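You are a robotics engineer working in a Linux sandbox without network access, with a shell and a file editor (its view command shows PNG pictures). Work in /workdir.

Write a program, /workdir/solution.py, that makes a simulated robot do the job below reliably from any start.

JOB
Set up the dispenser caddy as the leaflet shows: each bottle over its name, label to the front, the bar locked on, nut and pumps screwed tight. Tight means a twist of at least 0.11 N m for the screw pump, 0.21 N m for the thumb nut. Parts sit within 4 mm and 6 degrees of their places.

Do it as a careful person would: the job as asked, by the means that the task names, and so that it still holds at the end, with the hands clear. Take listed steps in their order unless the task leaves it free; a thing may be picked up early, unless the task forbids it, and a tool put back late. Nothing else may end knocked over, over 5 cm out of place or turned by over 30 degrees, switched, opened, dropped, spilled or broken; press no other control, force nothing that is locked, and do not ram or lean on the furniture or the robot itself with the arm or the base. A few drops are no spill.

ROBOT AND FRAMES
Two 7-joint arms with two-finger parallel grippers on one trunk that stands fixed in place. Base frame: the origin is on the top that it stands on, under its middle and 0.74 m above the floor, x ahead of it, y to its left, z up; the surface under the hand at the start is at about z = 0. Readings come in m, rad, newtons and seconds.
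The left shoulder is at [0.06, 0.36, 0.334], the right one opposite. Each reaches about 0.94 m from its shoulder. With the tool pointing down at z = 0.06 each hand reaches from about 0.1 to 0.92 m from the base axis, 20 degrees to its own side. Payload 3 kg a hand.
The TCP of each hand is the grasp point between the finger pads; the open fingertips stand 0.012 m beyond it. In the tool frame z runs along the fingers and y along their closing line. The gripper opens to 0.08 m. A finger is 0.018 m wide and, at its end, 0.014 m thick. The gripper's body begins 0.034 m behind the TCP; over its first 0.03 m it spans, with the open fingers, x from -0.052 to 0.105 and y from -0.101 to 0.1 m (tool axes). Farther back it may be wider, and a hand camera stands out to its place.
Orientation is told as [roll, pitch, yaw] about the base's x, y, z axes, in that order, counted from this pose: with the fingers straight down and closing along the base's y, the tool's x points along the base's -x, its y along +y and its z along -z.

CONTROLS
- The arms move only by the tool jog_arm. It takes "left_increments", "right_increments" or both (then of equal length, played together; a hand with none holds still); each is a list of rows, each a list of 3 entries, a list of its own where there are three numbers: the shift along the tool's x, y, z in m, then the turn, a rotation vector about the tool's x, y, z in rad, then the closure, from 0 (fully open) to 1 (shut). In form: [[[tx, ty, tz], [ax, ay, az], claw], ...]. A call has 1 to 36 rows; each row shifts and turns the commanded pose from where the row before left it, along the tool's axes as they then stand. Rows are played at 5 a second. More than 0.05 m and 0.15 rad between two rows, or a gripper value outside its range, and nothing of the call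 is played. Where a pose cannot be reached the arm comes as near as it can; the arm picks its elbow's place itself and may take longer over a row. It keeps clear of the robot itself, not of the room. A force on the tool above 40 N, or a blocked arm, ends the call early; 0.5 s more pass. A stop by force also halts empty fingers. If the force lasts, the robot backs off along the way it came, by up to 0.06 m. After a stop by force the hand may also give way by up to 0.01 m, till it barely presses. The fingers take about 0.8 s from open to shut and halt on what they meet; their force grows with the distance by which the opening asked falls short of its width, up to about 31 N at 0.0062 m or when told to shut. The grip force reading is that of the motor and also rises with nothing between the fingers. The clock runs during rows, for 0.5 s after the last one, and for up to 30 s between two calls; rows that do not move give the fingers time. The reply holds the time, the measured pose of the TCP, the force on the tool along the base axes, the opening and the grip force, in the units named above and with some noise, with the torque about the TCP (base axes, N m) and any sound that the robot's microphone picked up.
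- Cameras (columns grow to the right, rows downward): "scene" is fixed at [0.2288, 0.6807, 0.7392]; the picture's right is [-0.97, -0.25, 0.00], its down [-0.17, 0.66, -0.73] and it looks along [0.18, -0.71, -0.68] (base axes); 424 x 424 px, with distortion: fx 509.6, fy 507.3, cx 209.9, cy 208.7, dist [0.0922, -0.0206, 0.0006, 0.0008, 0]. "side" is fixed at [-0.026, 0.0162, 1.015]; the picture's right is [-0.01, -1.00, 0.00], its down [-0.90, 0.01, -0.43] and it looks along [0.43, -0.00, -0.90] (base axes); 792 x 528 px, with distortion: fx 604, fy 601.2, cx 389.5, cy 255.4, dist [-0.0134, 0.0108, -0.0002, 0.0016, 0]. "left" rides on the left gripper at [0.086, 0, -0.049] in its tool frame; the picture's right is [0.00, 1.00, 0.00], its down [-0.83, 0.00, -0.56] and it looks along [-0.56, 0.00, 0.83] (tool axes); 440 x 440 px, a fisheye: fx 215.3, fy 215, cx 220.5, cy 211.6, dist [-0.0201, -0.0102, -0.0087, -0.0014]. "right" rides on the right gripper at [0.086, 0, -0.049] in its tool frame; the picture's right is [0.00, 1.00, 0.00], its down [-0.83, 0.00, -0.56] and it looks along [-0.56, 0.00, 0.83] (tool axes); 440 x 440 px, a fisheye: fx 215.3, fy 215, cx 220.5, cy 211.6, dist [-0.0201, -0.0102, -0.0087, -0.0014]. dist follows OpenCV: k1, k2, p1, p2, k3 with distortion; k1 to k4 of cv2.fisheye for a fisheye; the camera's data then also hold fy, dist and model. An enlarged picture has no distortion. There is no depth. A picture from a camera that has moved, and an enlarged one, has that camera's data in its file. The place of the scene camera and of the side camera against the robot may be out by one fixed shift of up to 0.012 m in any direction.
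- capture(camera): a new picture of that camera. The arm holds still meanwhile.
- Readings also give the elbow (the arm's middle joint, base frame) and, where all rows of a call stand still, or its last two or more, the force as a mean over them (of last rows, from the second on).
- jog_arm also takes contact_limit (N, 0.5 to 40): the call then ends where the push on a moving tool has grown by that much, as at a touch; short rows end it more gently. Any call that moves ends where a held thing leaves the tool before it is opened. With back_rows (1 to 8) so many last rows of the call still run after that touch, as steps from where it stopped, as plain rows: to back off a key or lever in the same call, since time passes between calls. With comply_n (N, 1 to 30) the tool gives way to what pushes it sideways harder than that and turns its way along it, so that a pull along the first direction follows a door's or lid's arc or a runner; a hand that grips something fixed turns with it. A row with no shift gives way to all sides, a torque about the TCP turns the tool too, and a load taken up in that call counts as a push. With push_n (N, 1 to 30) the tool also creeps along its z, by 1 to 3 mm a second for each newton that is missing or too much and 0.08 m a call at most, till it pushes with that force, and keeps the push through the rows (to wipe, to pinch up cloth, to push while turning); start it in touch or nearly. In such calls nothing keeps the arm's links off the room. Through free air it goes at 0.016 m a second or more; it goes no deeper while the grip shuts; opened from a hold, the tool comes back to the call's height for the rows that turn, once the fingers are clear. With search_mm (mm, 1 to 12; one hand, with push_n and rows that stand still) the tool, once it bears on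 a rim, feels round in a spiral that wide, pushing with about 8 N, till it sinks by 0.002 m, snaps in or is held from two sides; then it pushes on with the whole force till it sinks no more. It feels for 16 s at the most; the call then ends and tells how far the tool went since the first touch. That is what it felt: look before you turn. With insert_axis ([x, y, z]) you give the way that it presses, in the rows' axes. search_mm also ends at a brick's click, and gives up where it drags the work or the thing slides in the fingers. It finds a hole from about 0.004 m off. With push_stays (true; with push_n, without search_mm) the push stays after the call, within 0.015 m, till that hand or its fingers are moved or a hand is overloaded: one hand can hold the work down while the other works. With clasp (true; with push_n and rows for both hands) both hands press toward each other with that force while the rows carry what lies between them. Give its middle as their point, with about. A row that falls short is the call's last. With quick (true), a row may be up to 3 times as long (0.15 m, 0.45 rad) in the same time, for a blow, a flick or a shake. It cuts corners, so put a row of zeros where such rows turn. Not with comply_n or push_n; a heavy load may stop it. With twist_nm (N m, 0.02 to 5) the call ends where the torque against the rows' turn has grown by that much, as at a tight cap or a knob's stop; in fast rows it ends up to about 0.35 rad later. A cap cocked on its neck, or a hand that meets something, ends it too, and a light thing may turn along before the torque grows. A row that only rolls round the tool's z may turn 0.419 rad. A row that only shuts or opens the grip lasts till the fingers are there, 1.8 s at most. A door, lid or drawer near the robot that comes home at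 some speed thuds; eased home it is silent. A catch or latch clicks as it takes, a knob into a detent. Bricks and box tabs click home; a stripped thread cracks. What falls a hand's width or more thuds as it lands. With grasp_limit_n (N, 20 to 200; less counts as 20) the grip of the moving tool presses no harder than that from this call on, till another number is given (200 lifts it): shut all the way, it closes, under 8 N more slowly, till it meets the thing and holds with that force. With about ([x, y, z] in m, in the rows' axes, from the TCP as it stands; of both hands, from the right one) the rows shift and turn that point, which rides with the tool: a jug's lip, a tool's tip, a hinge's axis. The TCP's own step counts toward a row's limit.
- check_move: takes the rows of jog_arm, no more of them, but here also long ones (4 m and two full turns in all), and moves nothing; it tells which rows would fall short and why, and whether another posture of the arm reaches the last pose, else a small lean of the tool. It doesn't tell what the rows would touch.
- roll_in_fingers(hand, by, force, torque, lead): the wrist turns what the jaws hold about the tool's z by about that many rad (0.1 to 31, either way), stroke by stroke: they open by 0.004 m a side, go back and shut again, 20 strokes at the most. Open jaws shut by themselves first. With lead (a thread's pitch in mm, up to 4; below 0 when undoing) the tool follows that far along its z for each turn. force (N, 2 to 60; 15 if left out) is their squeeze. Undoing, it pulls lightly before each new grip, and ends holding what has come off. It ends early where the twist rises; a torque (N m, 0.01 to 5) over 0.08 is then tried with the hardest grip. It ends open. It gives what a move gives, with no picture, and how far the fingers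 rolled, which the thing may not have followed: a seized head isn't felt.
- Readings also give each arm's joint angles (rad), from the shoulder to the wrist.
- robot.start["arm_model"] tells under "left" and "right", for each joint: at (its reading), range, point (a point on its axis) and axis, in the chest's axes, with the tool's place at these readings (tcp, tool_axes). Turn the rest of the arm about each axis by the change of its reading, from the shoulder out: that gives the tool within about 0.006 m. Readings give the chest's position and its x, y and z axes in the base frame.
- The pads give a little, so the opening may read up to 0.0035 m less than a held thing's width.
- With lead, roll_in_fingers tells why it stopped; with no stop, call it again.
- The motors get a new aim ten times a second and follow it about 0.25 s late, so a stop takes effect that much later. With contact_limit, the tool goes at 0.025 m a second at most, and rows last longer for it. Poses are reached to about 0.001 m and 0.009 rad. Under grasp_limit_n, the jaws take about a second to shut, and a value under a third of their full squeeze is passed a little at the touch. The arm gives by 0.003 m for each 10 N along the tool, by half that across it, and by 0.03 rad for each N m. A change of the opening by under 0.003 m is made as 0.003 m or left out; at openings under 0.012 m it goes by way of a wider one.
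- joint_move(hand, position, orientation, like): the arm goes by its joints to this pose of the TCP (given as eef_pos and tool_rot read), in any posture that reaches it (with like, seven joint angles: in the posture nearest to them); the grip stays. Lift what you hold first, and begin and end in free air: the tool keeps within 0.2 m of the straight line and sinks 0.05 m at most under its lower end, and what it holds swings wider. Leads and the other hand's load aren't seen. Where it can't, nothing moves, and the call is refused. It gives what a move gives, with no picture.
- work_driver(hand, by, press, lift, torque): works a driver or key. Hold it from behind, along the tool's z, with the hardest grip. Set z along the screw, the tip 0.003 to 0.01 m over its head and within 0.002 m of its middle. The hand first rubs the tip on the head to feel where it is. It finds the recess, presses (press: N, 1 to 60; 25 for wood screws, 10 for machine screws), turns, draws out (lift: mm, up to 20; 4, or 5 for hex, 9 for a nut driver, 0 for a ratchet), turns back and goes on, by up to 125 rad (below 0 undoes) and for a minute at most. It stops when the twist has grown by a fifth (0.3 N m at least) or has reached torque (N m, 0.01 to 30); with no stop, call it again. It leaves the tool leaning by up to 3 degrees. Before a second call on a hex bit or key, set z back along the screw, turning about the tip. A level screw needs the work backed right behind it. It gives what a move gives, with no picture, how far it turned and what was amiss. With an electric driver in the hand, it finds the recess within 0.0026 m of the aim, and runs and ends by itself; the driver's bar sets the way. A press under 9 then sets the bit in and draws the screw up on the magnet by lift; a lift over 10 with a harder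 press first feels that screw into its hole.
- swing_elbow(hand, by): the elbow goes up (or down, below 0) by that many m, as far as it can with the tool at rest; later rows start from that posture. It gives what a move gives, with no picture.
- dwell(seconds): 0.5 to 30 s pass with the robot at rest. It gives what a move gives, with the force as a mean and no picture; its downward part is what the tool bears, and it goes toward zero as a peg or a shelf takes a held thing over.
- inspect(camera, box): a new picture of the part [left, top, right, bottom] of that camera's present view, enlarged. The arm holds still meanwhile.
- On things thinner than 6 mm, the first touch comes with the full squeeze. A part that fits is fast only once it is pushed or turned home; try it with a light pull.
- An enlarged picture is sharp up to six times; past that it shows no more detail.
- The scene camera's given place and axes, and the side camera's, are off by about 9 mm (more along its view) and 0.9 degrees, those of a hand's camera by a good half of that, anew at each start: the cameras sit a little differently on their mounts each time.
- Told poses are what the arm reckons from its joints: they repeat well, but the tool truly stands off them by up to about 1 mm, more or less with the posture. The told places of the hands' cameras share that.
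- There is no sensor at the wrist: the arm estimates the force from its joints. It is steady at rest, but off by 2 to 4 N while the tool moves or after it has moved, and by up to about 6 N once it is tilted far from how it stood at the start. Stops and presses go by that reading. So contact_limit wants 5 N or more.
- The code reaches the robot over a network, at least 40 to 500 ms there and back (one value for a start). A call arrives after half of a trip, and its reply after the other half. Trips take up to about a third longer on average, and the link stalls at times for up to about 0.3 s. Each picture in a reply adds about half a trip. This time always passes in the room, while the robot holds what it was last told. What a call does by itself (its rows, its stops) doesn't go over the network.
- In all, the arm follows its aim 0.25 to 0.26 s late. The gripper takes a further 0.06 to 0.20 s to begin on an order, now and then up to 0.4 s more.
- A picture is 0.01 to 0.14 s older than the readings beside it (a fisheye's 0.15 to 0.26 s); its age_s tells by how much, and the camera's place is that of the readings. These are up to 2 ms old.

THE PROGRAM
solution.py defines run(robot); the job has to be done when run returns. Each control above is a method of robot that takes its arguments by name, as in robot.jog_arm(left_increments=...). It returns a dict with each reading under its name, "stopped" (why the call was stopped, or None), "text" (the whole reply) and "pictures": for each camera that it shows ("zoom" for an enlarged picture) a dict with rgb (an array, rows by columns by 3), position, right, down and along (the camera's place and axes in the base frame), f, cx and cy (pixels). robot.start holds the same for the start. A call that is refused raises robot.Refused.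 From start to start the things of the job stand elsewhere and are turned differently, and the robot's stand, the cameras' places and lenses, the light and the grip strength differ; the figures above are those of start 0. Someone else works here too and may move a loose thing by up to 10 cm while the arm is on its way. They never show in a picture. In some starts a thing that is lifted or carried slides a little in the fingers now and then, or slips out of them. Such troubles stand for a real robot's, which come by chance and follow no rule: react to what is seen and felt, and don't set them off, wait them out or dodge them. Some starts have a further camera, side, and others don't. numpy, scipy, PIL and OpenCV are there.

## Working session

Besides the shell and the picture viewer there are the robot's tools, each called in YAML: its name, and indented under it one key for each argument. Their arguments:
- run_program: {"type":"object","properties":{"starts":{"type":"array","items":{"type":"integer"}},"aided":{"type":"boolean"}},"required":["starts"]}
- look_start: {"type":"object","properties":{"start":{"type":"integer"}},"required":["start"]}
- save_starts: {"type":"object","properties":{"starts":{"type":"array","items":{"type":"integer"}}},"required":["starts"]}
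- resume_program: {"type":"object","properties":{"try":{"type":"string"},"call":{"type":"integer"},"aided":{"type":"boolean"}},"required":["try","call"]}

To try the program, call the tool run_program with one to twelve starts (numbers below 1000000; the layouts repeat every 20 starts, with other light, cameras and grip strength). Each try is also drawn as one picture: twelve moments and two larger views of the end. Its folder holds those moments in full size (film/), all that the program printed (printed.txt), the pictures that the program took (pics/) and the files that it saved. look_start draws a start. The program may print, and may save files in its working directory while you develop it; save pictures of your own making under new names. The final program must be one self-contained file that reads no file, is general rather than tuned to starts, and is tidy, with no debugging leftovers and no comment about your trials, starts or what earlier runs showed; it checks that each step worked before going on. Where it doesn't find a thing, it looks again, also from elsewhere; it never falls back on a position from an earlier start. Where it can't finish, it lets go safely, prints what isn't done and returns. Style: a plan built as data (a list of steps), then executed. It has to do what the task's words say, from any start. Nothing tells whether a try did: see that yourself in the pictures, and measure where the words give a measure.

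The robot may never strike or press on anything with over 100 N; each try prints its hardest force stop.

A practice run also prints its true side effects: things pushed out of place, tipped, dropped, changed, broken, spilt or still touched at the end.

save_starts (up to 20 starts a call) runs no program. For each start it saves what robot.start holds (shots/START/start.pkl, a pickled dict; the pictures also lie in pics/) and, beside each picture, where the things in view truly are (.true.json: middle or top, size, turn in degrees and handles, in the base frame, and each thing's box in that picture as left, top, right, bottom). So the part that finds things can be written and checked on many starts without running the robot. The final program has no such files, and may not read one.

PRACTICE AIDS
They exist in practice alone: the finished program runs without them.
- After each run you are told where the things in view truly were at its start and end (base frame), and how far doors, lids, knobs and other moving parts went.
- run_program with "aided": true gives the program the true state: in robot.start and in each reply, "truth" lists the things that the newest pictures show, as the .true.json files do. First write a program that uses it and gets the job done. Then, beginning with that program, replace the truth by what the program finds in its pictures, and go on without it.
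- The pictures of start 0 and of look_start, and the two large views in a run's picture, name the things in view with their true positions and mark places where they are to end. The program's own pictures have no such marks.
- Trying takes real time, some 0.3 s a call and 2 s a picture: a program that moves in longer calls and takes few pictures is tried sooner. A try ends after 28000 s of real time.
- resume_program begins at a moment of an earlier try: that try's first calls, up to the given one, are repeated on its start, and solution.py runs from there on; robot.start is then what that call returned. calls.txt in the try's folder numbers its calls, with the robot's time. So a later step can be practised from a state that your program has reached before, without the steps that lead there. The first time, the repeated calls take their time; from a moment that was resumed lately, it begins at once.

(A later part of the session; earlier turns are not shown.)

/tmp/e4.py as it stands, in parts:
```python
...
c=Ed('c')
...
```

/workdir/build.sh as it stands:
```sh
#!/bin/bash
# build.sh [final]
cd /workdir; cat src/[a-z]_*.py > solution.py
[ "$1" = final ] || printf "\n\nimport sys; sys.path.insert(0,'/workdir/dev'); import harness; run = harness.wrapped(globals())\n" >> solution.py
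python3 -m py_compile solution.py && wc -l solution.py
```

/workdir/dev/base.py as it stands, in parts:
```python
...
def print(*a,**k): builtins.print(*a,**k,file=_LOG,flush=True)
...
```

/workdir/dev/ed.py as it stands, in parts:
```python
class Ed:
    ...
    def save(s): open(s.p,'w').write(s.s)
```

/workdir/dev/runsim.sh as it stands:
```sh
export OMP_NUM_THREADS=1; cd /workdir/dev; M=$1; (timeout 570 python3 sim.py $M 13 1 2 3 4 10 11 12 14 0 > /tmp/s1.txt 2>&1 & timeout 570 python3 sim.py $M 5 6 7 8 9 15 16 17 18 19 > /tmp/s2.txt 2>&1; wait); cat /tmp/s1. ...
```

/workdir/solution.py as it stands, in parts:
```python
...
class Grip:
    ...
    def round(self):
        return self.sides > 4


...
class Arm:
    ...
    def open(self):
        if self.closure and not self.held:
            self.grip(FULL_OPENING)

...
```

run_program:
  starts: [249]

```text
start 249: the program ran to its end; ended at 232 s after 84 calls; force stops 0; side effects: none; picture: runs/087_start249/film.png
truly, at the start (base frame, m): dispenser caddy middle [0.37, -0.022, 0.059], turned -118.0 degrees; shampoo bottle middle [0.315, 0.293, 0.056], turned -78.0 degrees; conditioner bottle middle [0.181, 0.167, 0.056], turned -40.0 degrees; body wash bottle middle [0.271, 0.195, 0.056], turned -110.0 degrees; locking bar middle [0.171, -0.071, 0.015], turned -61.0 degrees; screw pump middle [0.351, -0.266, 0.076], turned -75.0 degrees; screw pump middle [0.376, -0.326, 0.076], turned -67.0 degrees; screw pump middle [0.402, -0.386, 0.076], turned -59.0 degrees; thumb nut middle [0.161, -0.229, 0.011], turned -112.0 degrees; leaflet middle [0.601, 0.023, 0.133], turned -92.0 degrees; pump stand middle [0.385, -0.323, 0.047], turned -67.0 degrees
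truly, at the end (base frame, m): dispenser caddy middle [0.37, -0.022, 0.059], turned -118.0 degrees; shampoo bottle middle [0.315, 0.293, 0.056], turned -78.0 degrees; conditioner bottle middle [0.181, 0.167, 0.056], turned -40.0 degrees; body wash bottle middle [0.271, 0.195, 0.056], turned -110.0 degrees; locking bar middle [0.171, -0.071, 0.015], turned -61.0 degrees; screw pump middle [0.351, -0.266, 0.076], turned -75.0 degrees; screw pump middle [0.376, -0.326, 0.076], turned -67.0 degrees; screw pump middle [0.402, -0.386, 0.076], turned -59.0 degrees; thumb nut middle [0.161, -0.229, 0.011], turned -112.0 degrees; leaflet middle [0.601, 0.023, 0.133], turned -92.0 degrees; bar rest middle [0.174, -0.076, 0.006], turned -61.0 degrees; pump stand middle [0.385, -0.323, 0.047], turned -67.0 degrees
r [-0.17 -0.31  0.02] -> [-0.07 -0.53 -0.  ] z [298. 436.] low 298 
r [-0.07 -0.53 -0.  ] -> [-0.   -0.74  0.  ] z [436. 560.] low 436 
spot left (0.371, 0.002, 0.197)
l [0.42 0.23 0.08] -> [ 0.63 -0.01  0.23] z [289. 197.] low 197 
l [ 0.29 -0.    0.56] -> [0.29 0.   0.56] z [194. 194.] low 194 
l [0.29 0.   0.56] -> [ 0.3  -0.01  0.55] z [194. 197.] low 194 
l [-0.13 -0.26  0.97] -> [ 0.82 -0.14  0.03] z [274. 273.] low 273 
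l [ 0.82 -0.14  0.03] -> [ 0.66 -0.01  0.19] z [273. 197.] low 197 
l [ 0.34 -0.    0.52] -> [ 0.34 -0.    0.52] z [194. 194.] low 194 
l [ 0.34 -0.    0.52] -> [ 0.34 -0.01  0.52] z [194. 197.] low 194 
l [-0.09 -0.24  0.92] -> [ 0.85 -0.14  0.01] z [274. 274.] low 274 
l [ 0.85 -0.14  0.01] -> [ 0.68 -0.01  0.17] z [274. 196.] low 196 
l [ 0.36 -0.    0.5 ] -> [0.36 0.   0.5 ] z [194. 194.] low 194 
l [0.36 0.   0.5 ] -> [ 0.36 -0.01  0.49] z [194. 197.] low 194 
l [-0.04 -0.23  0.88] -> [ 0.85 -0.15  0.01] z [275. 275.] low 275 
l [ 0.85 -0.15  0.01] -> [ 0.67 -0.01  0.18] z [275. 197.] low 197 
l [0.34 0.   0.52] -> [0.34 0.   0.51] z [194. 194.] low 194 
l [0.34 0.   0.51] -> [ 0.35 -0.01  0.51] z [194. 197.] low 194 
l [-0.07 -0.24  0.9 ] -> [ 0.83 -0.14  0.03] z [275. 274.] low 274 
l [ 0.83 -0.14  0.03] -> [ 0.67 -0.01  0.19] z [274. 197.] low 197 
r [-0.   -0.74  0.  ] -> [-0.   -0.74  0.  ] z [560. 560.] low 560 
spot left (0.371, 0.002, 0.19)
l [0.34 0.   0.52] -> [0.34 0.   0.52] z [194. 194.] low 194 
l [0.34 0.   0.52] -> [0.35 0.01 0.5 ] z [194. 191.] low 191 
l [-0.15 -0.24  0.99] -> [ 0.84 -0.13  0.01] z [267. 266.] low 266 
l [ 0.84 -0.13  0.01] -> [0.7  0.01 0.15] z [266. 190.] low 190 
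l [0.3  0.02 0.55] -> [0.3  0.02 0.55] z [187. 187.] low 187 
l [0.3  0.02 0.55] -> [0.35 0.01 0.51] z [187. 190.] low 187 
l [-0.16 -0.25  1.  ] -> [ 0.84 -0.14  0.02] z [266. 267.] low 266 
l [ 0.84 -0.14  0.02] -> [0.69 0.01 0.16] z [267. 190.] low 190 
l [0.29 0.01 0.56] -> [0.29 0.02 0.56] z [187. 187.] low 187 
l [0.29 0.02 0.56] -> [0.33 0.01 0.52] z [187. 190.] low 187 
l [-0.18 -0.26  1.02] -> [ 0.82 -0.14  0.04] z [268. 267.] low 267 
l [ 0.82 -0.14  0.04] -> [0.68 0.01 0.18] z [267. 190.] low 190
```

```bash
cd /workdir && cut -c1-130 runs/087_start249/printed.txt | head -24; ./build.sh; cd dev; SG=1 ./runsim.sh | cut -c1-60; cd ..; cp dev/final_v6.py solution.py
```

```text
r [-0.17 -0.31  0.02] -> [-0.07 -0.53 -0.  ] z [298. 436.] low 298 
r [-0.07 -0.53 -0.  ] -> [-0.   -0.74  0.  ] z [436. 560.] low 436 
spot left (0.371, 0.002, 0.197)
l [0.42 0.23 0.08] -> [ 0.63 -0.01  0.23] z [289. 197.] low 197 
l [ 0.29 -0.    0.56] -> [0.29 0.   0.56] z [194. 194.] low 194 
l [0.29 0.   0.56] -> [ 0.3  -0.01  0.55] z [194. 197.] low 194 
l [-0.13 -0.26  0.97] -> [ 0.82 -0.14  0.03] z [274. 273.] low 273 
l [ 0.82 -0.14  0.03] -> [ 0.66 -0.01  0.19] z [273. 197.] low 197 
l [ 0.34 -0.    0.52] -> [ 0.34 -0.    0.52] z [194. 194.] low 194 
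l [ 0.34 -0.    0.52] -> [ 0.34 -0.01  0.52] z [194. 197.] low 194 
l [-0.09 -0.24  0.92] -> [ 0.85 -0.14  0.01] z [274. 274.] low 274 
l [ 0.85 -0.14  0.01] -> [ 0.68 -0.01  0.17] z [274. 196.] low 196 
l [ 0.36 -0.    0.5 ] -> [0.36 0.   0.5 ] z [194. 194.] low 194 
l [0.36 0.   0.5 ] -> [ 0.36 -0.01  0.49] z [194. 197.] low 194 
l [-0.04 -0.23  0.88] -> [ 0.85 -0.15  0.01] z [275. 275.] low 275 
l [ 0.85 -0.15  0.01] -> [ 0.67 -0.01  0.18] z [275. 197.] low 197 
l [0.34 0.   0.52] -> [0.34 0.   0.51] z [194. 194.] low 194 
l [0.34 0.   0.51] -> [ 0.35 -0.01  0.51] z [194. 197.] low 194 
l [-0.07 -0.24  0.9 ] -> [ 0.83 -0.14  0.03] z [275. 274.] low 274 
l [ 0.83 -0.14  0.03] -> [ 0.67 -0.01  0.19] z [274. 197.] low 197 
r [-0.   -0.74  0.  ] -> [-0.   -0.74  0.  ] z [560. 560.] low 560 
spot left (0.371, 0.002, 0.19)
l [0.34 0.   0.52] -> [0.34 0.   0.52] z [194. 194.] low 194 
l [0.34 0.   0.52] -> [0.35 0.01 0.5 ] z [194. 191.] low 191 
2363 solution.py
13 OK 24s calls 472 wall 0.14 sham:l30>cadd30 cond:r30>cadd3
1 OK 49s calls 539 wall 0.10 sham:l45>TABLE45 sham:l15>cadd1
2 OK 82s calls 566 wall 0.09 sham:l45>cadd45 cond:l45(47s)>T
3 OK 39s calls 523 wall 0.12 sham:l30>TABLE30 sham:l15>cadd1
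4 OK 46s calls 535 wall 0.09 sham:l45>TABLE45 sham:l15>cadd1
10 OK 39s calls 565 wall 0.01 sham:l15>cadd15 cond:r30>cadd3
11 OK 33s calls 535 wall 0.10 sham:l30>cadd30 cond:l45>TABLE
12 OK 23s calls 486 wall 0.15 sham:l15>cadd15 [1.7] cond:l30
14 OK 32s calls 502 wall 0.08 sham:l0>cadd0 cond:l30>cadd30 
0 OK 42s calls 548 wall 0.11 sham:l0>cadd0 cond:r30>cadd30 b
5 OK 27s calls 480 wall 0.10 sham:l0>cadd0 cond:l30>cadd30 b
6 OK 43s calls 532 wall 0.06 sham:r30>cadd30 cond:l30>cadd30
7 OK 32s calls 522 wall 0.13 sham:l45>cadd45 cond:r15>cadd15
8 OK 28s calls 503 wall 0.07 sham:l15>cadd15 cond:l15>cadd15
9 OK 22s calls 481 wall 0.12 sham:l30>cadd30 cond:r15>cadd15
15 OK 27s calls 494 wall 0.06 sham:l30>cadd30 cond:r15>cadd1
16 OK 47s calls 550 wall 0.12 sham:l45>cadd45 cond:l30>cadd3
17 OK 30s calls 508 wall 0.05 sham:l45>TABLE45 sham:l0>cadd0
18 OK 22s calls 484 wall 0.06 sham:l0>cadd0 cond:r15>cadd15 
19 OK 40s calls 491 wall 0.12 sham:l30>cadd30 cond:r15>cadd1
```

```bash
cd /workdir && ./build.sh final && cp solution.py dev/final_v7.py && rm -rf dev/src_ctx19 && cp -r src dev/src_ctx19 && diff dev/final_v6.py solution.py; ls runs | grep -E "start(26[3-9]|2[7-9][0-9])$"; df -h /workdir | tail -1
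```

```text
2360 solution.py
1311a1312,1316
>     def headroom(self, start):
>         """The least height for swinging off from a pose: undoing a large drift of the upper arm makes the tool dip."""
>         drifted = abs(self.reading('joint angles')[2]) > 0.7 and separation(start, self.pose)[0] < 0.01
>         return min(start[2, 3] + 0.08, 0.3) if drifted else 0
> 
1316c1321
<             first = last is not None and self.perch(start, height, room, opening, load)
---
>             first = last is not None and self.perch(start, max(height, self.headroom(start)), room, opening, load)
/dev/vda        252G  3.2G   78G   4% /
```

run_program:
  starts: [263,264,265,266,267,269,270,272,273,274,277,279]

```text
start 263: the program ran to its end; ended at 2191 s after 1386 calls; force stops 0; side effects: none; picture: runs/088_start263/film.png
truly, at the start (base frame, m): dispenser caddy middle [0.404, 0.12, 0.059], turned -77.0 degrees; shampoo bottle middle [0.289, 0.412, 0.056], turned -163.0 degrees; conditioner bottle middle [0.234, 0.3, 0.056], turned 167.0 degrees; body wash bottle middle [0.369, 0.36, 0.056], turned -96.0 degrees; locking bar middle [0.243, 0.108, 0.015], turned -100.0 degrees; screw pump middle [0.406, -0.147, 0.076], turned -93.0 degrees; screw pump middle [0.411, -0.212, 0.076], turned -85.0 degrees; screw pump middle [0.446, -0.342, 0.011], turned -47.0 degrees; thumb nut middle [0.168, -0.088, 0.011], turned 86.0 degrees; leaflet middle [0.617, 0.202, 0.133], turned -83.0 degrees; pump stand middle [0.42, -0.211, 0.047], turned -85.0 degrees
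truly, at the end (base frame, m): dispenser caddy middle [0.405, 0.121, 0.059], turned -76.0 degrees; shampoo bottle middle [0.382, 0.214, 0.064], turned -77.0 degrees; conditioner bottle middle [0.398, 0.146, 0.064], turned -78.0 degrees; body wash bottle middle [0.415, 0.078, 0.064], turned -78.0 degrees; locking bar middle [0.406, 0.117, 0.101], turned -77.0 degrees; screw pump middle [0.39, 0.144, 0.09], turned -77.0 degrees; screw pump middle [0.373, 0.212, 0.09], turned -74.0 degrees; screw pump middle [0.406, 0.076, 0.09], turned -79.0 degrees; thumb nut middle [0.431, 0.012, 0.115], turned 108.0 degrees
done: find the things on the table
done: stand the shampoo over its name, label to the front
done: stand the conditioner over its name, label to the front
done: stand the body wash over its name, label to the front
done: lay the bar over the necks and the stud
done: screw the nut tight
done: screw a pump tight on the shampoo
done: screw a pump tight on the conditioner
done: screw a pump tight on the body wash
done: check the finished caddy

start 264: the program ran to its end; ended at 2106 s after 1424 calls; force stops 0; side effects: none; picture: runs/088_start264/film.png
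truly, at the start (base frame, m): dispenser caddy middle [0.327, 0.064, 0.059], turned -77.0 degrees; shampoo bottle middle [0.223, 0.414, 0.056], turned -128.0 degrees; conditioner bottle middle [0.262, 0.285, 0.056], turned -91.0 degrees; body wash bottle middle [0.342, 0.247, 0.056], turned -95.0 degrees; locking bar middle [0.18, 0.123, 0.015], turned -85.0 degrees; screw pump middle [0.353, -0.143, 0.076], turned -84.0 degrees; screw pump middle [0.369, -0.206, 0.076], turned -76.0 degrees; screw pump middle [0.41, -0.356, 0.011], turned -95.0 degrees; thumb nut middle [0.225, -0.077, 0.011], turned -9.0 degrees; pump stand middle [0.378, -0.204, 0.047], turned -76.0 degrees; leaflet middle [0.515, 0.129, 0.133], turned -88.0 degrees
truly, at the end (base frame, m): dispenser caddy middle [0.326, 0.063, 0.059], turned -78.0 degrees; shampoo bottle middle [0.305, 0.157, 0.064], turned -79.0 degrees; conditioner bottle middle [0.32, 0.088, 0.064], turned -77.0 degrees; body wash bottle middle [0.335, 0.021, 0.064], turned -78.0 degrees; locking bar middle [0.326, 0.06, 0.101], turned -78.0 degrees; screw pump middle [0.311, 0.086, 0.09], turned -77.0 degrees; screw pump middle [0.296, 0.156, 0.09], turned -79.0 degrees; screw pump middle [0.326, 0.018, 0.09], turned -74.0 degrees; thumb nut middle [0.35, -0.046, 0.115], turned 109.0 degrees
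done: find the things on the table
done: stand the shampoo over its name, label to the front
done: stand the conditioner over its name, label to the front
done: stand the body wash over its name, label to the front
done: lay the bar over the necks and the stud
done: screw the nut tight
done: screw a pump tight on the shampoo
done: screw a pump tight on the conditioner
done: screw a pump tight on the body wash
done: check the finished caddy

start 265: the program ran to its end; ended at 2585 s after 1363 calls; force stops 0; side effects: none; picture: runs/088_start265/film.png
truly, at the start (base frame, m): dispenser caddy middle [0.406, 0.103, 0.059], turned -115.0 degrees; shampoo bottle middle [0.426, 0.505, 0.056], turned -61.0 degrees; conditioner bottle middle [0.265, 0.299, 0.056], turned -105.0 degrees; body wash bottle middle [0.487, 0.325, 0.056], turned 164.0 degrees; locking bar middle [0.216, 0.111, 0.015], turned -110.0 degrees; screw pump middle [0.452, -0.093, 0.076], turned -109.0 degrees; screw pump middle [0.439, -0.156, 0.076], turned -101.0 degrees; screw pump middle [0.382, -0.359, 0.011], turned 83.0 degrees; thumb nut middle [0.188, -0.054, 0.011], turned -73.0 degrees; pump stand middle [0.448, -0.158, 0.047], turned -101.0 degrees; leaflet middle [0.637, 0.085, 0.133], turned -93.0 degrees
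truly, at the end (base frame, m): dispenser caddy middle [0.406, 0.105, 0.059], turned -115.0 degrees; shampoo bottle middle [0.447, 0.192, 0.064], turned -115.0 degrees; conditioner bottle middle [0.418, 0.129, 0.064], turned -116.0 degrees; body wash bottle middle [0.388, 0.065, 0.064], turned -116.0 degrees; locking bar middle [0.405, 0.102, 0.101], turned -115.0 degrees; screw pump middle [0.439, 0.196, 0.09], turned -115.0 degrees; screw pump middle [0.41, 0.133, 0.09], turned -115.0 degrees; screw pump middle [0.38, 0.069, 0.09], turned -115.0 degrees; thumb nut middle [0.359, 0.004, 0.115], turned 180.0 degrees
done: find the things on the table
done: stand the shampoo over its name, label to the front
done: stand the conditioner over its name, label to the front
done: stand the body wash over its name, label to the front
done: lay the bar over the necks and the stud
done: screw the nut tight
done: screw a pump tight on the shampoo
done: screw a pump tight on the conditioner
done: screw a pump tight on the body wash
done: check the finished caddy

start 266: the program ran to its end; ended at 2630 s after 1429 calls; force stops 0; side effects: none; picture: runs/088_start266/film.png
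truly, at the start (base frame, m): dispenser caddy middle [0.377, -0.001, 0.059], turned -70.0 degrees; shampoo bottle middle [0.158, 0.203, 0.056], turned -115.0 degrees; conditioner bottle middle [0.248, 0.243, 0.056], turned -99.0 degrees; body wash bottle middle [0.376, 0.222, 0.056], turned -132.0 degrees; locking bar middle [0.177, 0.031, 0.015], turned -56.0 degrees; screw pump middle [0.359, -0.192, 0.076], turned -118.0 degrees; screw pump middle [0.337, -0.253, 0.076], turned -110.0 degrees; screw pump middle [0.34, -0.451, 0.011], turned 175.0 degrees; thumb nut middle [0.18, -0.124, 0.011], turned -123.0 degrees; leaflet middle [0.595, 0.059, 0.133], turned -93.0 degrees; pump stand middle [0.346, -0.256, 0.047], turned -110.0 degrees
truly, at the end (base frame, m): dispenser caddy middle [0.372, -0.005, 0.059], turned -66.0 degrees; shampoo bottle middle [0.333, 0.083, 0.064], turned -67.0 degrees; conditioner bottle middle [0.361, 0.019, 0.064], turned -67.0 degrees; body wash bottle middle [0.389, -0.045, 0.064], turned -67.0 degrees; locking bar middle [0.373, -0.007, 0.101], turned -66.0 degrees; screw pump middle [0.353, 0.015, 0.09], turned -67.0 degrees; screw pump middle [0.325, 0.08, 0.09], turned -67.0 degrees; screw pump middle [0.381, -0.049, 0.09], turned -68.0 degrees; thumb nut middle [0.417, -0.107, 0.115], turned -151.0 degrees
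done: find the things on the table
done: stand the shampoo over its name, label to the front
done: stand the conditioner over its name, label to the front
done: stand the body wash over its name, label to the front
done: lay the bar over the necks and the stud
done: screw the nut tight
done: screw a pump tight on the shampoo
done: screw a pump tight on the conditioner
done: screw a pump tight on the body wash
done: check the finished caddy

start 267: the program ran to its end; ended at 2151 s after 1384 calls; force stops 0; side effects: none; picture: runs/088_start267/film.png
truly, at the start (base frame, m): dispenser caddy middle [0.34, -0.054, 0.059], turned -82.0 degrees; shampoo bottle middle [0.271, 0.279, 0.056], turned -65.0 degrees; conditioner bottle middle [0.122, 0.123, 0.056], turned -106.0 degrees; body wash bottle middle [0.215, 0.12, 0.056], turned 3.0 degrees; locking bar middle [0.133, -0.106, 0.015], turned -118.0 degrees; screw pump middle [0.256, -0.292, 0.076], turned -98.0 degrees; screw pump middle [0.256, -0.357, 0.076], turned -90.0 degrees; screw pump middle [0.24, -0.51, 0.011], turned -125.0 degrees; thumb nut middle [0.241, -0.218, 0.011], turned -72.0 degrees; leaflet middle [0.529, -0.035, 0.133], turned -94.0 degrees; pump stand middle [0.265, -0.357, 0.047], turned -90.0 degrees
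truly, at the end (base frame, m): dispenser caddy middle [0.337, -0.055, 0.059], turned -84.0 degrees; shampoo bottle middle [0.327, 0.04, 0.064], turned -85.0 degrees; conditioner bottle middle [0.334, -0.029, 0.064], turned -84.0 degrees; body wash bottle middle [0.342, -0.099, 0.064], turned -86.0 degrees; locking bar middle [0.337, -0.058, 0.101], turned -84.0 degrees; screw pump middle [0.317, 0.039, 0.09], turned -85.0 degrees; screw pump middle [0.325, -0.03, 0.09], turned -84.0 degrees; screw pump middle [0.333, -0.1, 0.09], turned -85.0 degrees; thumb nut middle [0.349, -0.167, 0.115], turned -134.0 degrees
done: find the things on the table
done: stand the shampoo over its name, label to the front
done: stand the conditioner over its name, label to the front
done: stand the body wash over its name, label to the front
done: lay the bar over the necks and the stud
done: screw the nut tight
done: screw a pump tight on the shampoo
done: screw a pump tight on the conditioner
done: screw a pump tight on the body wash
done: check the finished caddy

start 269: the program ran to its end; ended at 2101 s after 1286 calls; force stops 0; side effects: none; picture: runs/088_start269/film.png
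truly, at the start (base frame, m): dispenser caddy middle [0.37, -0.022, 0.059], turned -118.0 degrees; shampoo bottle middle [0.315, 0.293, 0.056], turned -78.0 degrees; conditioner bottle middle [0.181, 0.167, 0.056], turned -40.0 degrees; body wash bottle middle [0.271, 0.195, 0.056], turned -110.0 degrees; locking bar middle [0.171, -0.071, 0.015], turned -61.0 degrees; screw pump middle [0.351, -0.266, 0.076], turned -75.0 degrees; screw pump middle [0.376, -0.326, 0.076], turned -67.0 degrees; screw pump middle [0.402, -0.386, 0.076], turned -59.0 degrees; thumb nut middle [0.161, -0.229, 0.011], turned -112.0 degrees; leaflet middle [0.601, 0.023, 0.133], turned -92.0 degrees; pump stand middle [0.385, -0.323, 0.047], turned -67.0 degrees
truly, at the end (base frame, m): dispenser caddy middle [0.368, -0.022, 0.059], turned -118.0 degrees; shampoo bottle middle [0.414, 0.063, 0.064], turned -118.0 degrees; conditioner bottle middle [0.381, 0.001, 0.064], turned -119.0 degrees; body wash bottle middle [0.348, -0.061, 0.064], turned -119.0 degrees; locking bar middle [0.366, -0.025, 0.101], turned -118.0 degrees; screw pump middle [0.406, 0.067, 0.09], turned -119.0 degrees; screw pump middle [0.373, 0.005, 0.09], turned -119.0 degrees; screw pump middle [0.34, -0.056, 0.09], turned -119.0 degrees; thumb nut middle [0.316, -0.121, 0.115], turned -128.0 degrees
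done: find the things on the table
done: stand the shampoo over its name, label to the front
done: stand the conditioner over its name, label to the front
done: stand the body wash over its name, label to the front
done: lay the bar over the necks and the stud
done: screw the nut tight
done: screw a pump tight on the shampoo
done: screw a pump tight on the conditioner
done: screw a pump tight on the body wash
done: check the finished caddy

start 270: the program ran to its end; ended at 2398 s after 1519 calls; force stops 0; side effects: none; picture: runs/088_start270/film.png
truly, at the start (base frame, m): dispenser caddy middle [0.362, 0.131, 0.059], turned 121.0 degrees; shampoo bottle middle [0.247, 0.591, 0.056], turned 124.0 degrees; conditioner bottle middle [0.246, 0.361, 0.056], turned -87.0 degrees; body wash bottle middle [0.408, 0.308, 0.056], turned -174.0 degrees; locking bar middle [0.166, 0.164, 0.015], turned -77.0 degrees; screw pump middle [0.317, -0.083, 0.076], turned -77.0 degrees; screw pump middle [0.34, -0.144, 0.076], turned -69.0 degrees; screw pump middle [0.388, -0.264, 0.011], turned 66.0 degrees; thumb nut middle [0.213, -0.015, 0.011], turned -70.0 degrees; leaflet middle [0.587, 0.228, 0.133], turned -87.0 degrees; pump stand middle [0.348, -0.14, 0.047], turned -69.0 degrees
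truly, at the end (base frame, m): dispenser caddy middle [0.362, 0.131, 0.059], turned 121.0 degrees; shampoo bottle middle [0.411, 0.048, 0.064], turned 120.0 degrees; conditioner bottle middle [0.375, 0.108, 0.064], turned 120.0 degrees; body wash bottle middle [0.339, 0.168, 0.064], turned 121.0 degrees; locking bar middle [0.361, 0.132, 0.101], turned 121.0 degrees; screw pump middle [0.419, 0.053, 0.09], turned 120.0 degrees; screw pump middle [0.383, 0.113, 0.09], turned 120.0 degrees; screw pump middle [0.347, 0.173, 0.09], turned 121.0 degrees; thumb nut middle [0.304, 0.227, 0.115], turned -115.0 degrees
done: find the things on the table
done: stand the shampoo over its name, label to the front
done: stand the conditioner over its name, label to the front
done: stand the body wash over its name, label to the front
done: lay the bar over the necks and the stud
done: screw the nut tight
done: screw a pump tight on the shampoo
done: screw a pump tight on the conditioner
done: screw a pump tight on the body wash
done: check the finished caddy

start 272: the program ran to its end; ended at 2017 s after 1361 calls; force stops 0; side effects: none; picture: runs/088_start272/film.png
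truly, at the start (base frame, m): dispenser caddy middle [0.417, 0.049, 0.059], turned 69.0 degrees; shampoo bottle middle [0.387, 0.375, 0.056], turned -67.0 degrees; conditioner bottle middle [0.272, 0.252, 0.056], turned -115.0 degrees; body wash bottle middle [0.352, 0.302, 0.056], turned -96.0 degrees; locking bar middle [0.253, 0.057, 0.015], turned -104.0 degrees; screw pump middle [0.432, -0.201, 0.076], turned -106.0 degrees; screw pump middle [0.423, -0.266, 0.076], turned -98.0 degrees; screw pump middle [0.414, -0.33, 0.076], turned -90.0 degrees; thumb nut middle [0.179, -0.112, 0.011], turned -113.0 degrees; pump stand middle [0.432, -0.267, 0.047], turned -98.0 degrees; leaflet middle [0.625, -0.007, 0.133], turned -93.0 degrees
truly, at the end (base frame, m): dispenser caddy middle [0.416, 0.051, 0.059], turned 72.0 degrees; shampoo bottle middle [0.386, -0.04, 0.064], turned 73.0 degrees; conditioner bottle middle [0.408, 0.026, 0.064], turned 70.0 degrees; body wash bottle middle [0.429, 0.094, 0.064], turned 73.0 degrees; locking bar middle [0.417, 0.055, 0.101], turned 73.0 degrees; screw pump middle [0.395, -0.043, 0.09], turned 73.0 degrees; screw pump middle [0.416, 0.023, 0.09], turned 70.0 degrees; screw pump middle [0.438, 0.091, 0.09], turned 72.0 degrees; thumb nut middle [0.45, 0.158, 0.115], turned -48.0 degrees
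done: find the things on the table
done: stand the shampoo over its name, label to the front
done: stand the conditioner over its name, label to the front
done: stand the body wash over its name, label to the front
done: lay the bar over the necks and the stud
done: screw the nut tight
done: screw a pump tight on the shampoo
done: screw a pump tight on the conditioner
done: screw a pump tight on the body wash
done: check the finished caddy

start 273: the program ran to its end; ended at 2439 s after 1328 calls; force stops 0; side effects: none; picture: runs/088_start273/film.png
truly, at the start (base frame, m): dispenser caddy middle [0.4, 0.004, 0.059], turned -120.0 degrees; shampoo bottle middle [0.317, 0.402, 0.056], turned -1.0 degrees; conditioner bottle middle [0.214, 0.265, 0.056], turned -105.0 degrees; body wash bottle middle [0.288, 0.292, 0.056], turned -12.0 degrees; locking bar middle [0.227, 0.097, 0.015], turned -101.0 degrees; screw pump middle [0.494, -0.189, 0.076], turned -99.0 degrees; screw pump middle [0.492, -0.254, 0.076], turned -91.0 degrees; screw pump middle [0.491, -0.319, 0.076], turned -83.0 degrees; thumb nut middle [0.304, -0.215, 0.011], turned -64.0 degrees; leaflet middle [0.619, 0.114, 0.133], turned -88.0 degrees; pump stand middle [0.501, -0.254, 0.047], turned -91.0 degrees
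truly, at the end (base frame, m): dispenser caddy middle [0.399, 0.003, 0.059], turned -119.0 degrees; shampoo bottle middle [0.446, 0.087, 0.064], turned -121.0 degrees; conditioner bottle middle [0.412, 0.026, 0.064], turned -121.0 degrees; body wash bottle middle [0.377, -0.035, 0.064], turned -120.0 degrees; locking bar middle [0.397, 0.0, 0.101], turned -119.0 degrees; screw pump middle [0.404, 0.031, 0.09], turned -122.0 degrees; screw pump middle [0.438, 0.092, 0.09], turned -120.0 degrees; screw pump middle [0.369, -0.031, 0.09], turned -118.0 degrees; thumb nut middle [0.344, -0.094, 0.115], turned 14.0 degrees
done: find the things on the table
done: stand the shampoo over its name, label to the front
done: stand the conditioner over its name, label to the front
done: stand the body wash over its name, label to the front
done: lay the bar over the necks and the stud
done: screw the nut tight
done: screw a pump tight on the shampoo
done: screw a pump tight on the conditioner
done: screw a pump tight on the body wash
done: check the finished caddy

start 274: the program ran to its end; ended at 2904 s after 1498 calls; force stops 0; side effects: none; picture: runs/088_start274/film.png
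truly, at the start (base frame, m): dispenser caddy middle [0.385, 0.04, 0.059], turned -87.0 degrees; shampoo bottle middle [0.404, 0.334, 0.056], turned 159.0 degrees; conditioner bottle middle [0.312, 0.241, 0.056], turned -94.0 degrees; body wash bottle middle [0.461, 0.234, 0.056], turned 137.0 degrees; locking bar middle [0.246, 0.017, 0.015], turned -105.0 degrees; screw pump middle [0.389, -0.214, 0.076], turned -86.0 degrees; screw pump middle [0.403, -0.277, 0.076], turned -78.0 degrees; screw pump middle [0.443, -0.376, 0.013], turned 108.0 degrees; thumb nut middle [0.261, -0.146, 0.011], turned -90.0 degrees; leaflet middle [0.627, 0.096, 0.133], turned -85.0 degrees; pump stand middle [0.412, -0.276, 0.047], turned -78.0 degrees; bar rest middle [0.244, 0.011, 0.006], turned -105.0 degrees
truly, at the end (base frame, m): dispenser caddy middle [0.379, 0.038, 0.059], turned -91.0 degrees; shampoo bottle middle [0.38, 0.134, 0.064], turned -91.0 degrees; conditioner bottle middle [0.379, 0.064, 0.064], turned -92.0 degrees; body wash bottle middle [0.379, -0.007, 0.064], turned -92.0 degrees; locking bar middle [0.379, 0.035, 0.101], turned -91.0 degrees; screw pump middle [0.37, 0.064, 0.09], turned -90.0 degrees; screw pump middle [0.371, 0.134, 0.09], turned -92.0 degrees; screw pump middle [0.369, -0.006, 0.09], turned -91.0 degrees; thumb nut middle [0.377, -0.074, 0.115], turned 93.0 degrees
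done: find the things on the table
done: stand the shampoo over its name, label to the front
done: stand the conditioner over its name, label to the front
done: stand the body wash over its name, label to the front
done: lay the bar over the necks and the stud
trouble: the nut has slipped
done: screw the nut tight
done: screw a pump tight on the shampoo
done: screw a pump tight on the conditioner
done: screw a pump tight on the body wash
done: check the finished caddy

start 277: the program ran to its end; ended at 2259 s after 1448 calls; force stops 0; side effects: none; picture: runs/088_start277/film.png
truly, at the start (base frame, m): dispenser caddy middle [0.393, 0.112, 0.059], turned -109.0 degrees; shampoo bottle middle [0.226, 0.433, 0.056], turned 112.0 degrees; conditioner bottle middle [0.219, 0.324, 0.056], turned -34.0 degrees; body wash bottle middle [0.38, 0.308, 0.056], turned -57.0 degrees; locking bar middle [0.216, 0.104, 0.015], turned -87.0 degrees; screw pump middle [0.395, -0.114, 0.075], turned 164.0 degrees; screw pump middle [0.367, -0.218, 0.076], turned -99.0 degrees; screw pump middle [0.351, -0.34, 0.011], turned 14.0 degrees; thumb nut middle [0.267, -0.09, 0.011], turned 177.0 degrees; pump stand middle [0.376, -0.22, 0.047], turned -99.0 degrees; leaflet middle [0.634, 0.069, 0.133], turned -84.0 degrees
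truly, at the end (base frame, m): dispenser caddy middle [0.393, 0.113, 0.059], turned -109.0 degrees; shampoo bottle middle [0.425, 0.203, 0.064], turned -109.0 degrees; conditioner bottle middle [0.402, 0.138, 0.064], turned -111.0 degrees; body wash bottle middle [0.379, 0.072, 0.064], turned -109.0 degrees; locking bar middle [0.393, 0.11, 0.101], turned -110.0 degrees; screw pump middle [0.394, 0.141, 0.09], turned -112.0 degrees; screw pump middle [0.417, 0.206, 0.09], turned -109.0 degrees; screw pump middle [0.37, 0.075, 0.09], turned -108.0 degrees; thumb nut middle [0.356, 0.008, 0.115], turned -166.0 degrees
done: find the things on the table
done: stand the shampoo over its name, label to the front
done: stand the conditioner over its name, label to the front
done: stand the body wash over its name, label to the front
done: lay the bar over the necks and the stud
done: screw the nut tight
done: screw a pump tight on the shampoo
done: screw a pump tight on the conditioner
done: screw a pump tight on the body wash
done: check the finished caddy

start 279: the program ran to its end; ended at 2212 s after 1448 calls; force stops 0; side effects: none; picture: runs/088_start279/film.png
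truly, at the start (base frame, m): dispenser caddy middle [0.35, -0.019, 0.059], turned -111.0 degrees; shampoo bottle middle [0.265, 0.422, 0.056], turned 102.0 degrees; conditioner bottle middle [0.158, 0.201, 0.056], turned -71.0 degrees; body wash bottle middle [0.393, 0.194, 0.056], turned -122.0 degrees; locking bar middle [0.165, -0.014, 0.015], turned -61.0 degrees; screw pump middle [0.327, -0.256, 0.076], turned -83.0 degrees; screw pump middle [0.344, -0.319, 0.076], turned -75.0 degrees; screw pump middle [0.371, -0.416, 0.011], turned 63.0 degrees; thumb nut middle [0.211, -0.263, 0.011], turned -102.0 degrees; leaflet middle [0.572, 0.0, 0.133], turned -90.0 degrees; pump stand middle [0.353, -0.316, 0.047], turned -75.0 degrees
truly, at the end (base frame, m): dispenser caddy middle [0.347, -0.019, 0.059], turned -113.0 degrees; shampoo bottle middle [0.384, 0.069, 0.064], turned -114.0 degrees; conditioner bottle middle [0.357, 0.005, 0.064], turned -114.0 degrees; body wash bottle middle [0.33, -0.06, 0.064], turned -114.0 degrees; locking bar middle [0.346, -0.022, 0.101], turned -113.0 degrees; screw pump middle [0.375, 0.073, 0.09], turned -113.0 degrees; screw pump middle [0.348, 0.008, 0.09], turned -114.0 degrees; screw pump middle [0.322, -0.056, 0.09], turned -116.0 degrees; thumb nut middle [0.304, -0.123, 0.115], turned -109.0 degrees
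done: find the things on the table
done: stand the shampoo over its name, label to the front
done: stand the conditioner over its name, label to the front
done: stand the body wash over its name, label to the front
done: lay the bar over the necks and the stud
done: screw the nut tight
done: screw a pump tight on the shampoo
done: screw a pump tight on the conditioner
done: screw a pump tight on the body wash
done: check the finished caddy
```

```bash
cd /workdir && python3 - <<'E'
import numpy as np
# caddy, shampoo, conditioner, body wash, bar, 3 pumps, nut : x y z(mm) yaw
D={263:"405 121 59 -76;382 214 64 -77;398 146 64 -78;415 78 64 -78;406 117 101 -77;390 144 90 -77;373 212 90 -74;406 76 90 -79;431 12 115 0",
264:"326 63 59 -78;305 157 64 -79;320 88 64 -77;335 21 64 -78;326 60 101 -78;311 86 90 -77;296 156 90 -79;326 18 90 -74;350 -46 115 0",
265:"406 105 59 -115;447 192 64 -115;418 129 64 -116;388 65 64 -116;405 102 101 -115;439 196 90 -115;410 133 90 -115;380 69 90 -115;359 4 115 0",
266:"372 -5 59 -66;333 83 64 -67;361 19 64 -67;389 -45 64 -67;373 -7 101 -66;353 15 90 -67;325 80 90 -67;381 -49 90 -68;417 -107 115 0",
267:"337 -55 59 -84;327 40 64 -85;334 -29 64 -84;342 -99 64 -86;337 -58 101 -84;317 39 90 -85;325 -30 90 -84;333 -100 90 -85;349 -167 115 0",
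269:"368 -22 59 -118;414 63 64 -118;381 1 64 -119;348 -61 64 -119;366 -25 101 -118;406 67 90 -119;373 5 90 -119;340 -56 90 -119;316 -121 115 0",
270:"362 131 59 121;411 48 64 120;375 108 64 120;339 168 64 121;361 132 101 121;419 53 90 120;383 113 90 120;347 173 90 121;304 227 115 0",
272:"416 51 59 72;386 -40 64 73;408 26 64 70;429 94 64 73;417 55 101 73;395 -43 90 73;416 23 90 70;438 91 90 72;450 158 115 0",
273:"399 3 59 -119;446 87 64 -121;412 26 64 -121;377 -35 64 -120;397 0 101 -119;404 31 90 -122;438 92 90 -120;369 -31 90 -118;344 -94 115 0",
274:"379 38 59 -91;380 134 64 -91;379 64 64 -92;379 -7 64 -92;379 35 101 -91;370 64 90 -90;371 134 90 -92;369 -6 90 -91;377 -74 115 0",
277:"393 113 59 -109;425 203 64 -109;402 138 64 -111;379 72 64 -109;393 110 101 -110;394 141 90 -112;417 206 90 -109;370 75 90 -108;356 8 115 0",
279:"347 -19 59 -113;384 69 64 -114;357 5 64 -114;330 -60 64 -114;346 -22 101 -113;375 73 90 -113;348 8 90 -114;322 -56 90 -116;304 -123 115 0"}
want=np.array([(-96,0,64),(-26,0,64),(44,0,64),(3,0,101),(-96,-9,90),(-26,-9,90),(44,-9,90),(112,0,114.5)])
for s,t in D.items():
    A=np.array([p.split() for p in t.split(';')],float); c,P=A[0],A[1:]; a=np.radians(c[3])
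    L=np.c_[(P[:,:2]-c[:2])@np.array([[np.cos(a),-np.sin(a)],[np.sin(a),np.cos(a)]]),P[:,2],(P[:,3]-c[3]+180)%360-180]
    L[4:7]=L[4:7][L[4:7,0].argsort()]
    print(s,'worst mm',np.linalg.norm(L[:,:3]-want,axis=1).max().round(1),'worst deg',np.abs(L[:7,3]).max())
from PIL import Image, ImageDraw
import glob
S=Image.new('RGB',(1760,1320))
for i,s in enumerate(D):
    im=Image.open(sorted(glob.glob(f'runs/088_start{s}/film/*.png'))[-1]).convert('RGB').crop((120,0,520,400)).resize((440,440)); ImageDraw.Draw(im).text((5,5),str(s),fill='yellow'); S.paste(im,(440*(i%4),440*(i//4)))
S.save('dev/v/ends088.png')
E
cmp solution.py dev/final_v7.py && cmp solution.py runs/088_start279/solution.py && echo "tested file = solution.py"; grep -nE "\bopen\(|pickle|harness|truth|/workdir|TODO|debug|sleep|start [0-9]" solution.py; grep -n "print(" solution.py
```

```text
263 worst mm 1.2 worst deg 3.0
264 worst mm 1.6 worst deg 4.0
265 worst mm 1.3 worst deg 1.0
266 worst mm 1.0 worst deg 2.0
267 worst mm 1.1 worst deg 2.0
269 worst mm 1.0 worst deg 1.0
270 worst mm 1.7 worst deg 1.0
272 worst mm 1.3 worst deg 2.0
273 worst mm 1.3 worst deg 3.0
274 worst mm 1.3 worst deg 1.0
277 worst mm 1.4 worst deg 3.0
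279 worst mm 1.3 worst deg 3.0
tested file = solution.py
1412:    def open(self):
1879:            arm.open()
1907:                    arm.open()
2313:                print('trouble:', trouble)
2344:            print('done:', step.task.format(*waiting.pop(0)))
2347:            print('trouble:', trouble)
2360:        print('NOT DONE:', task)
```

View /workdir/dev/v/ends088.png

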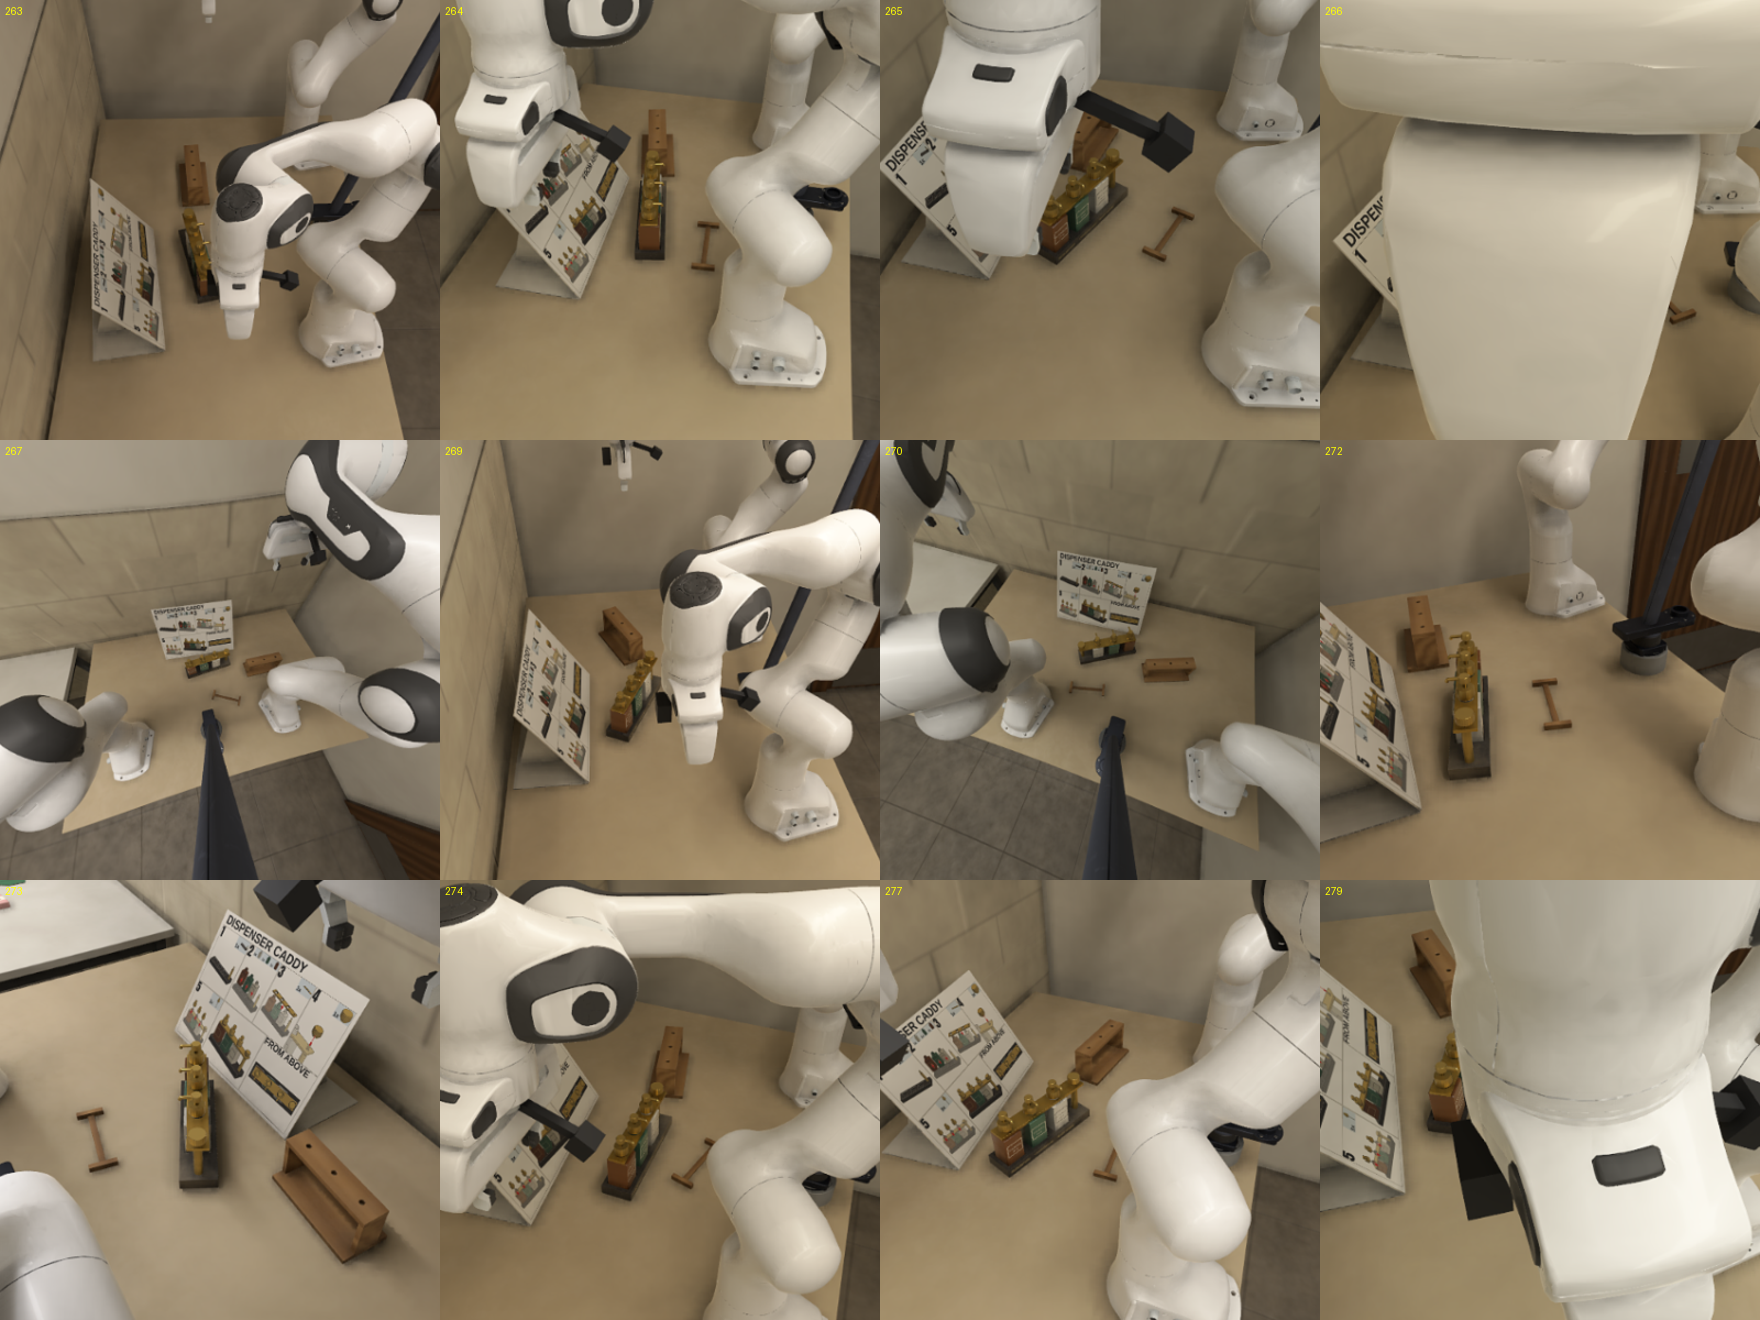

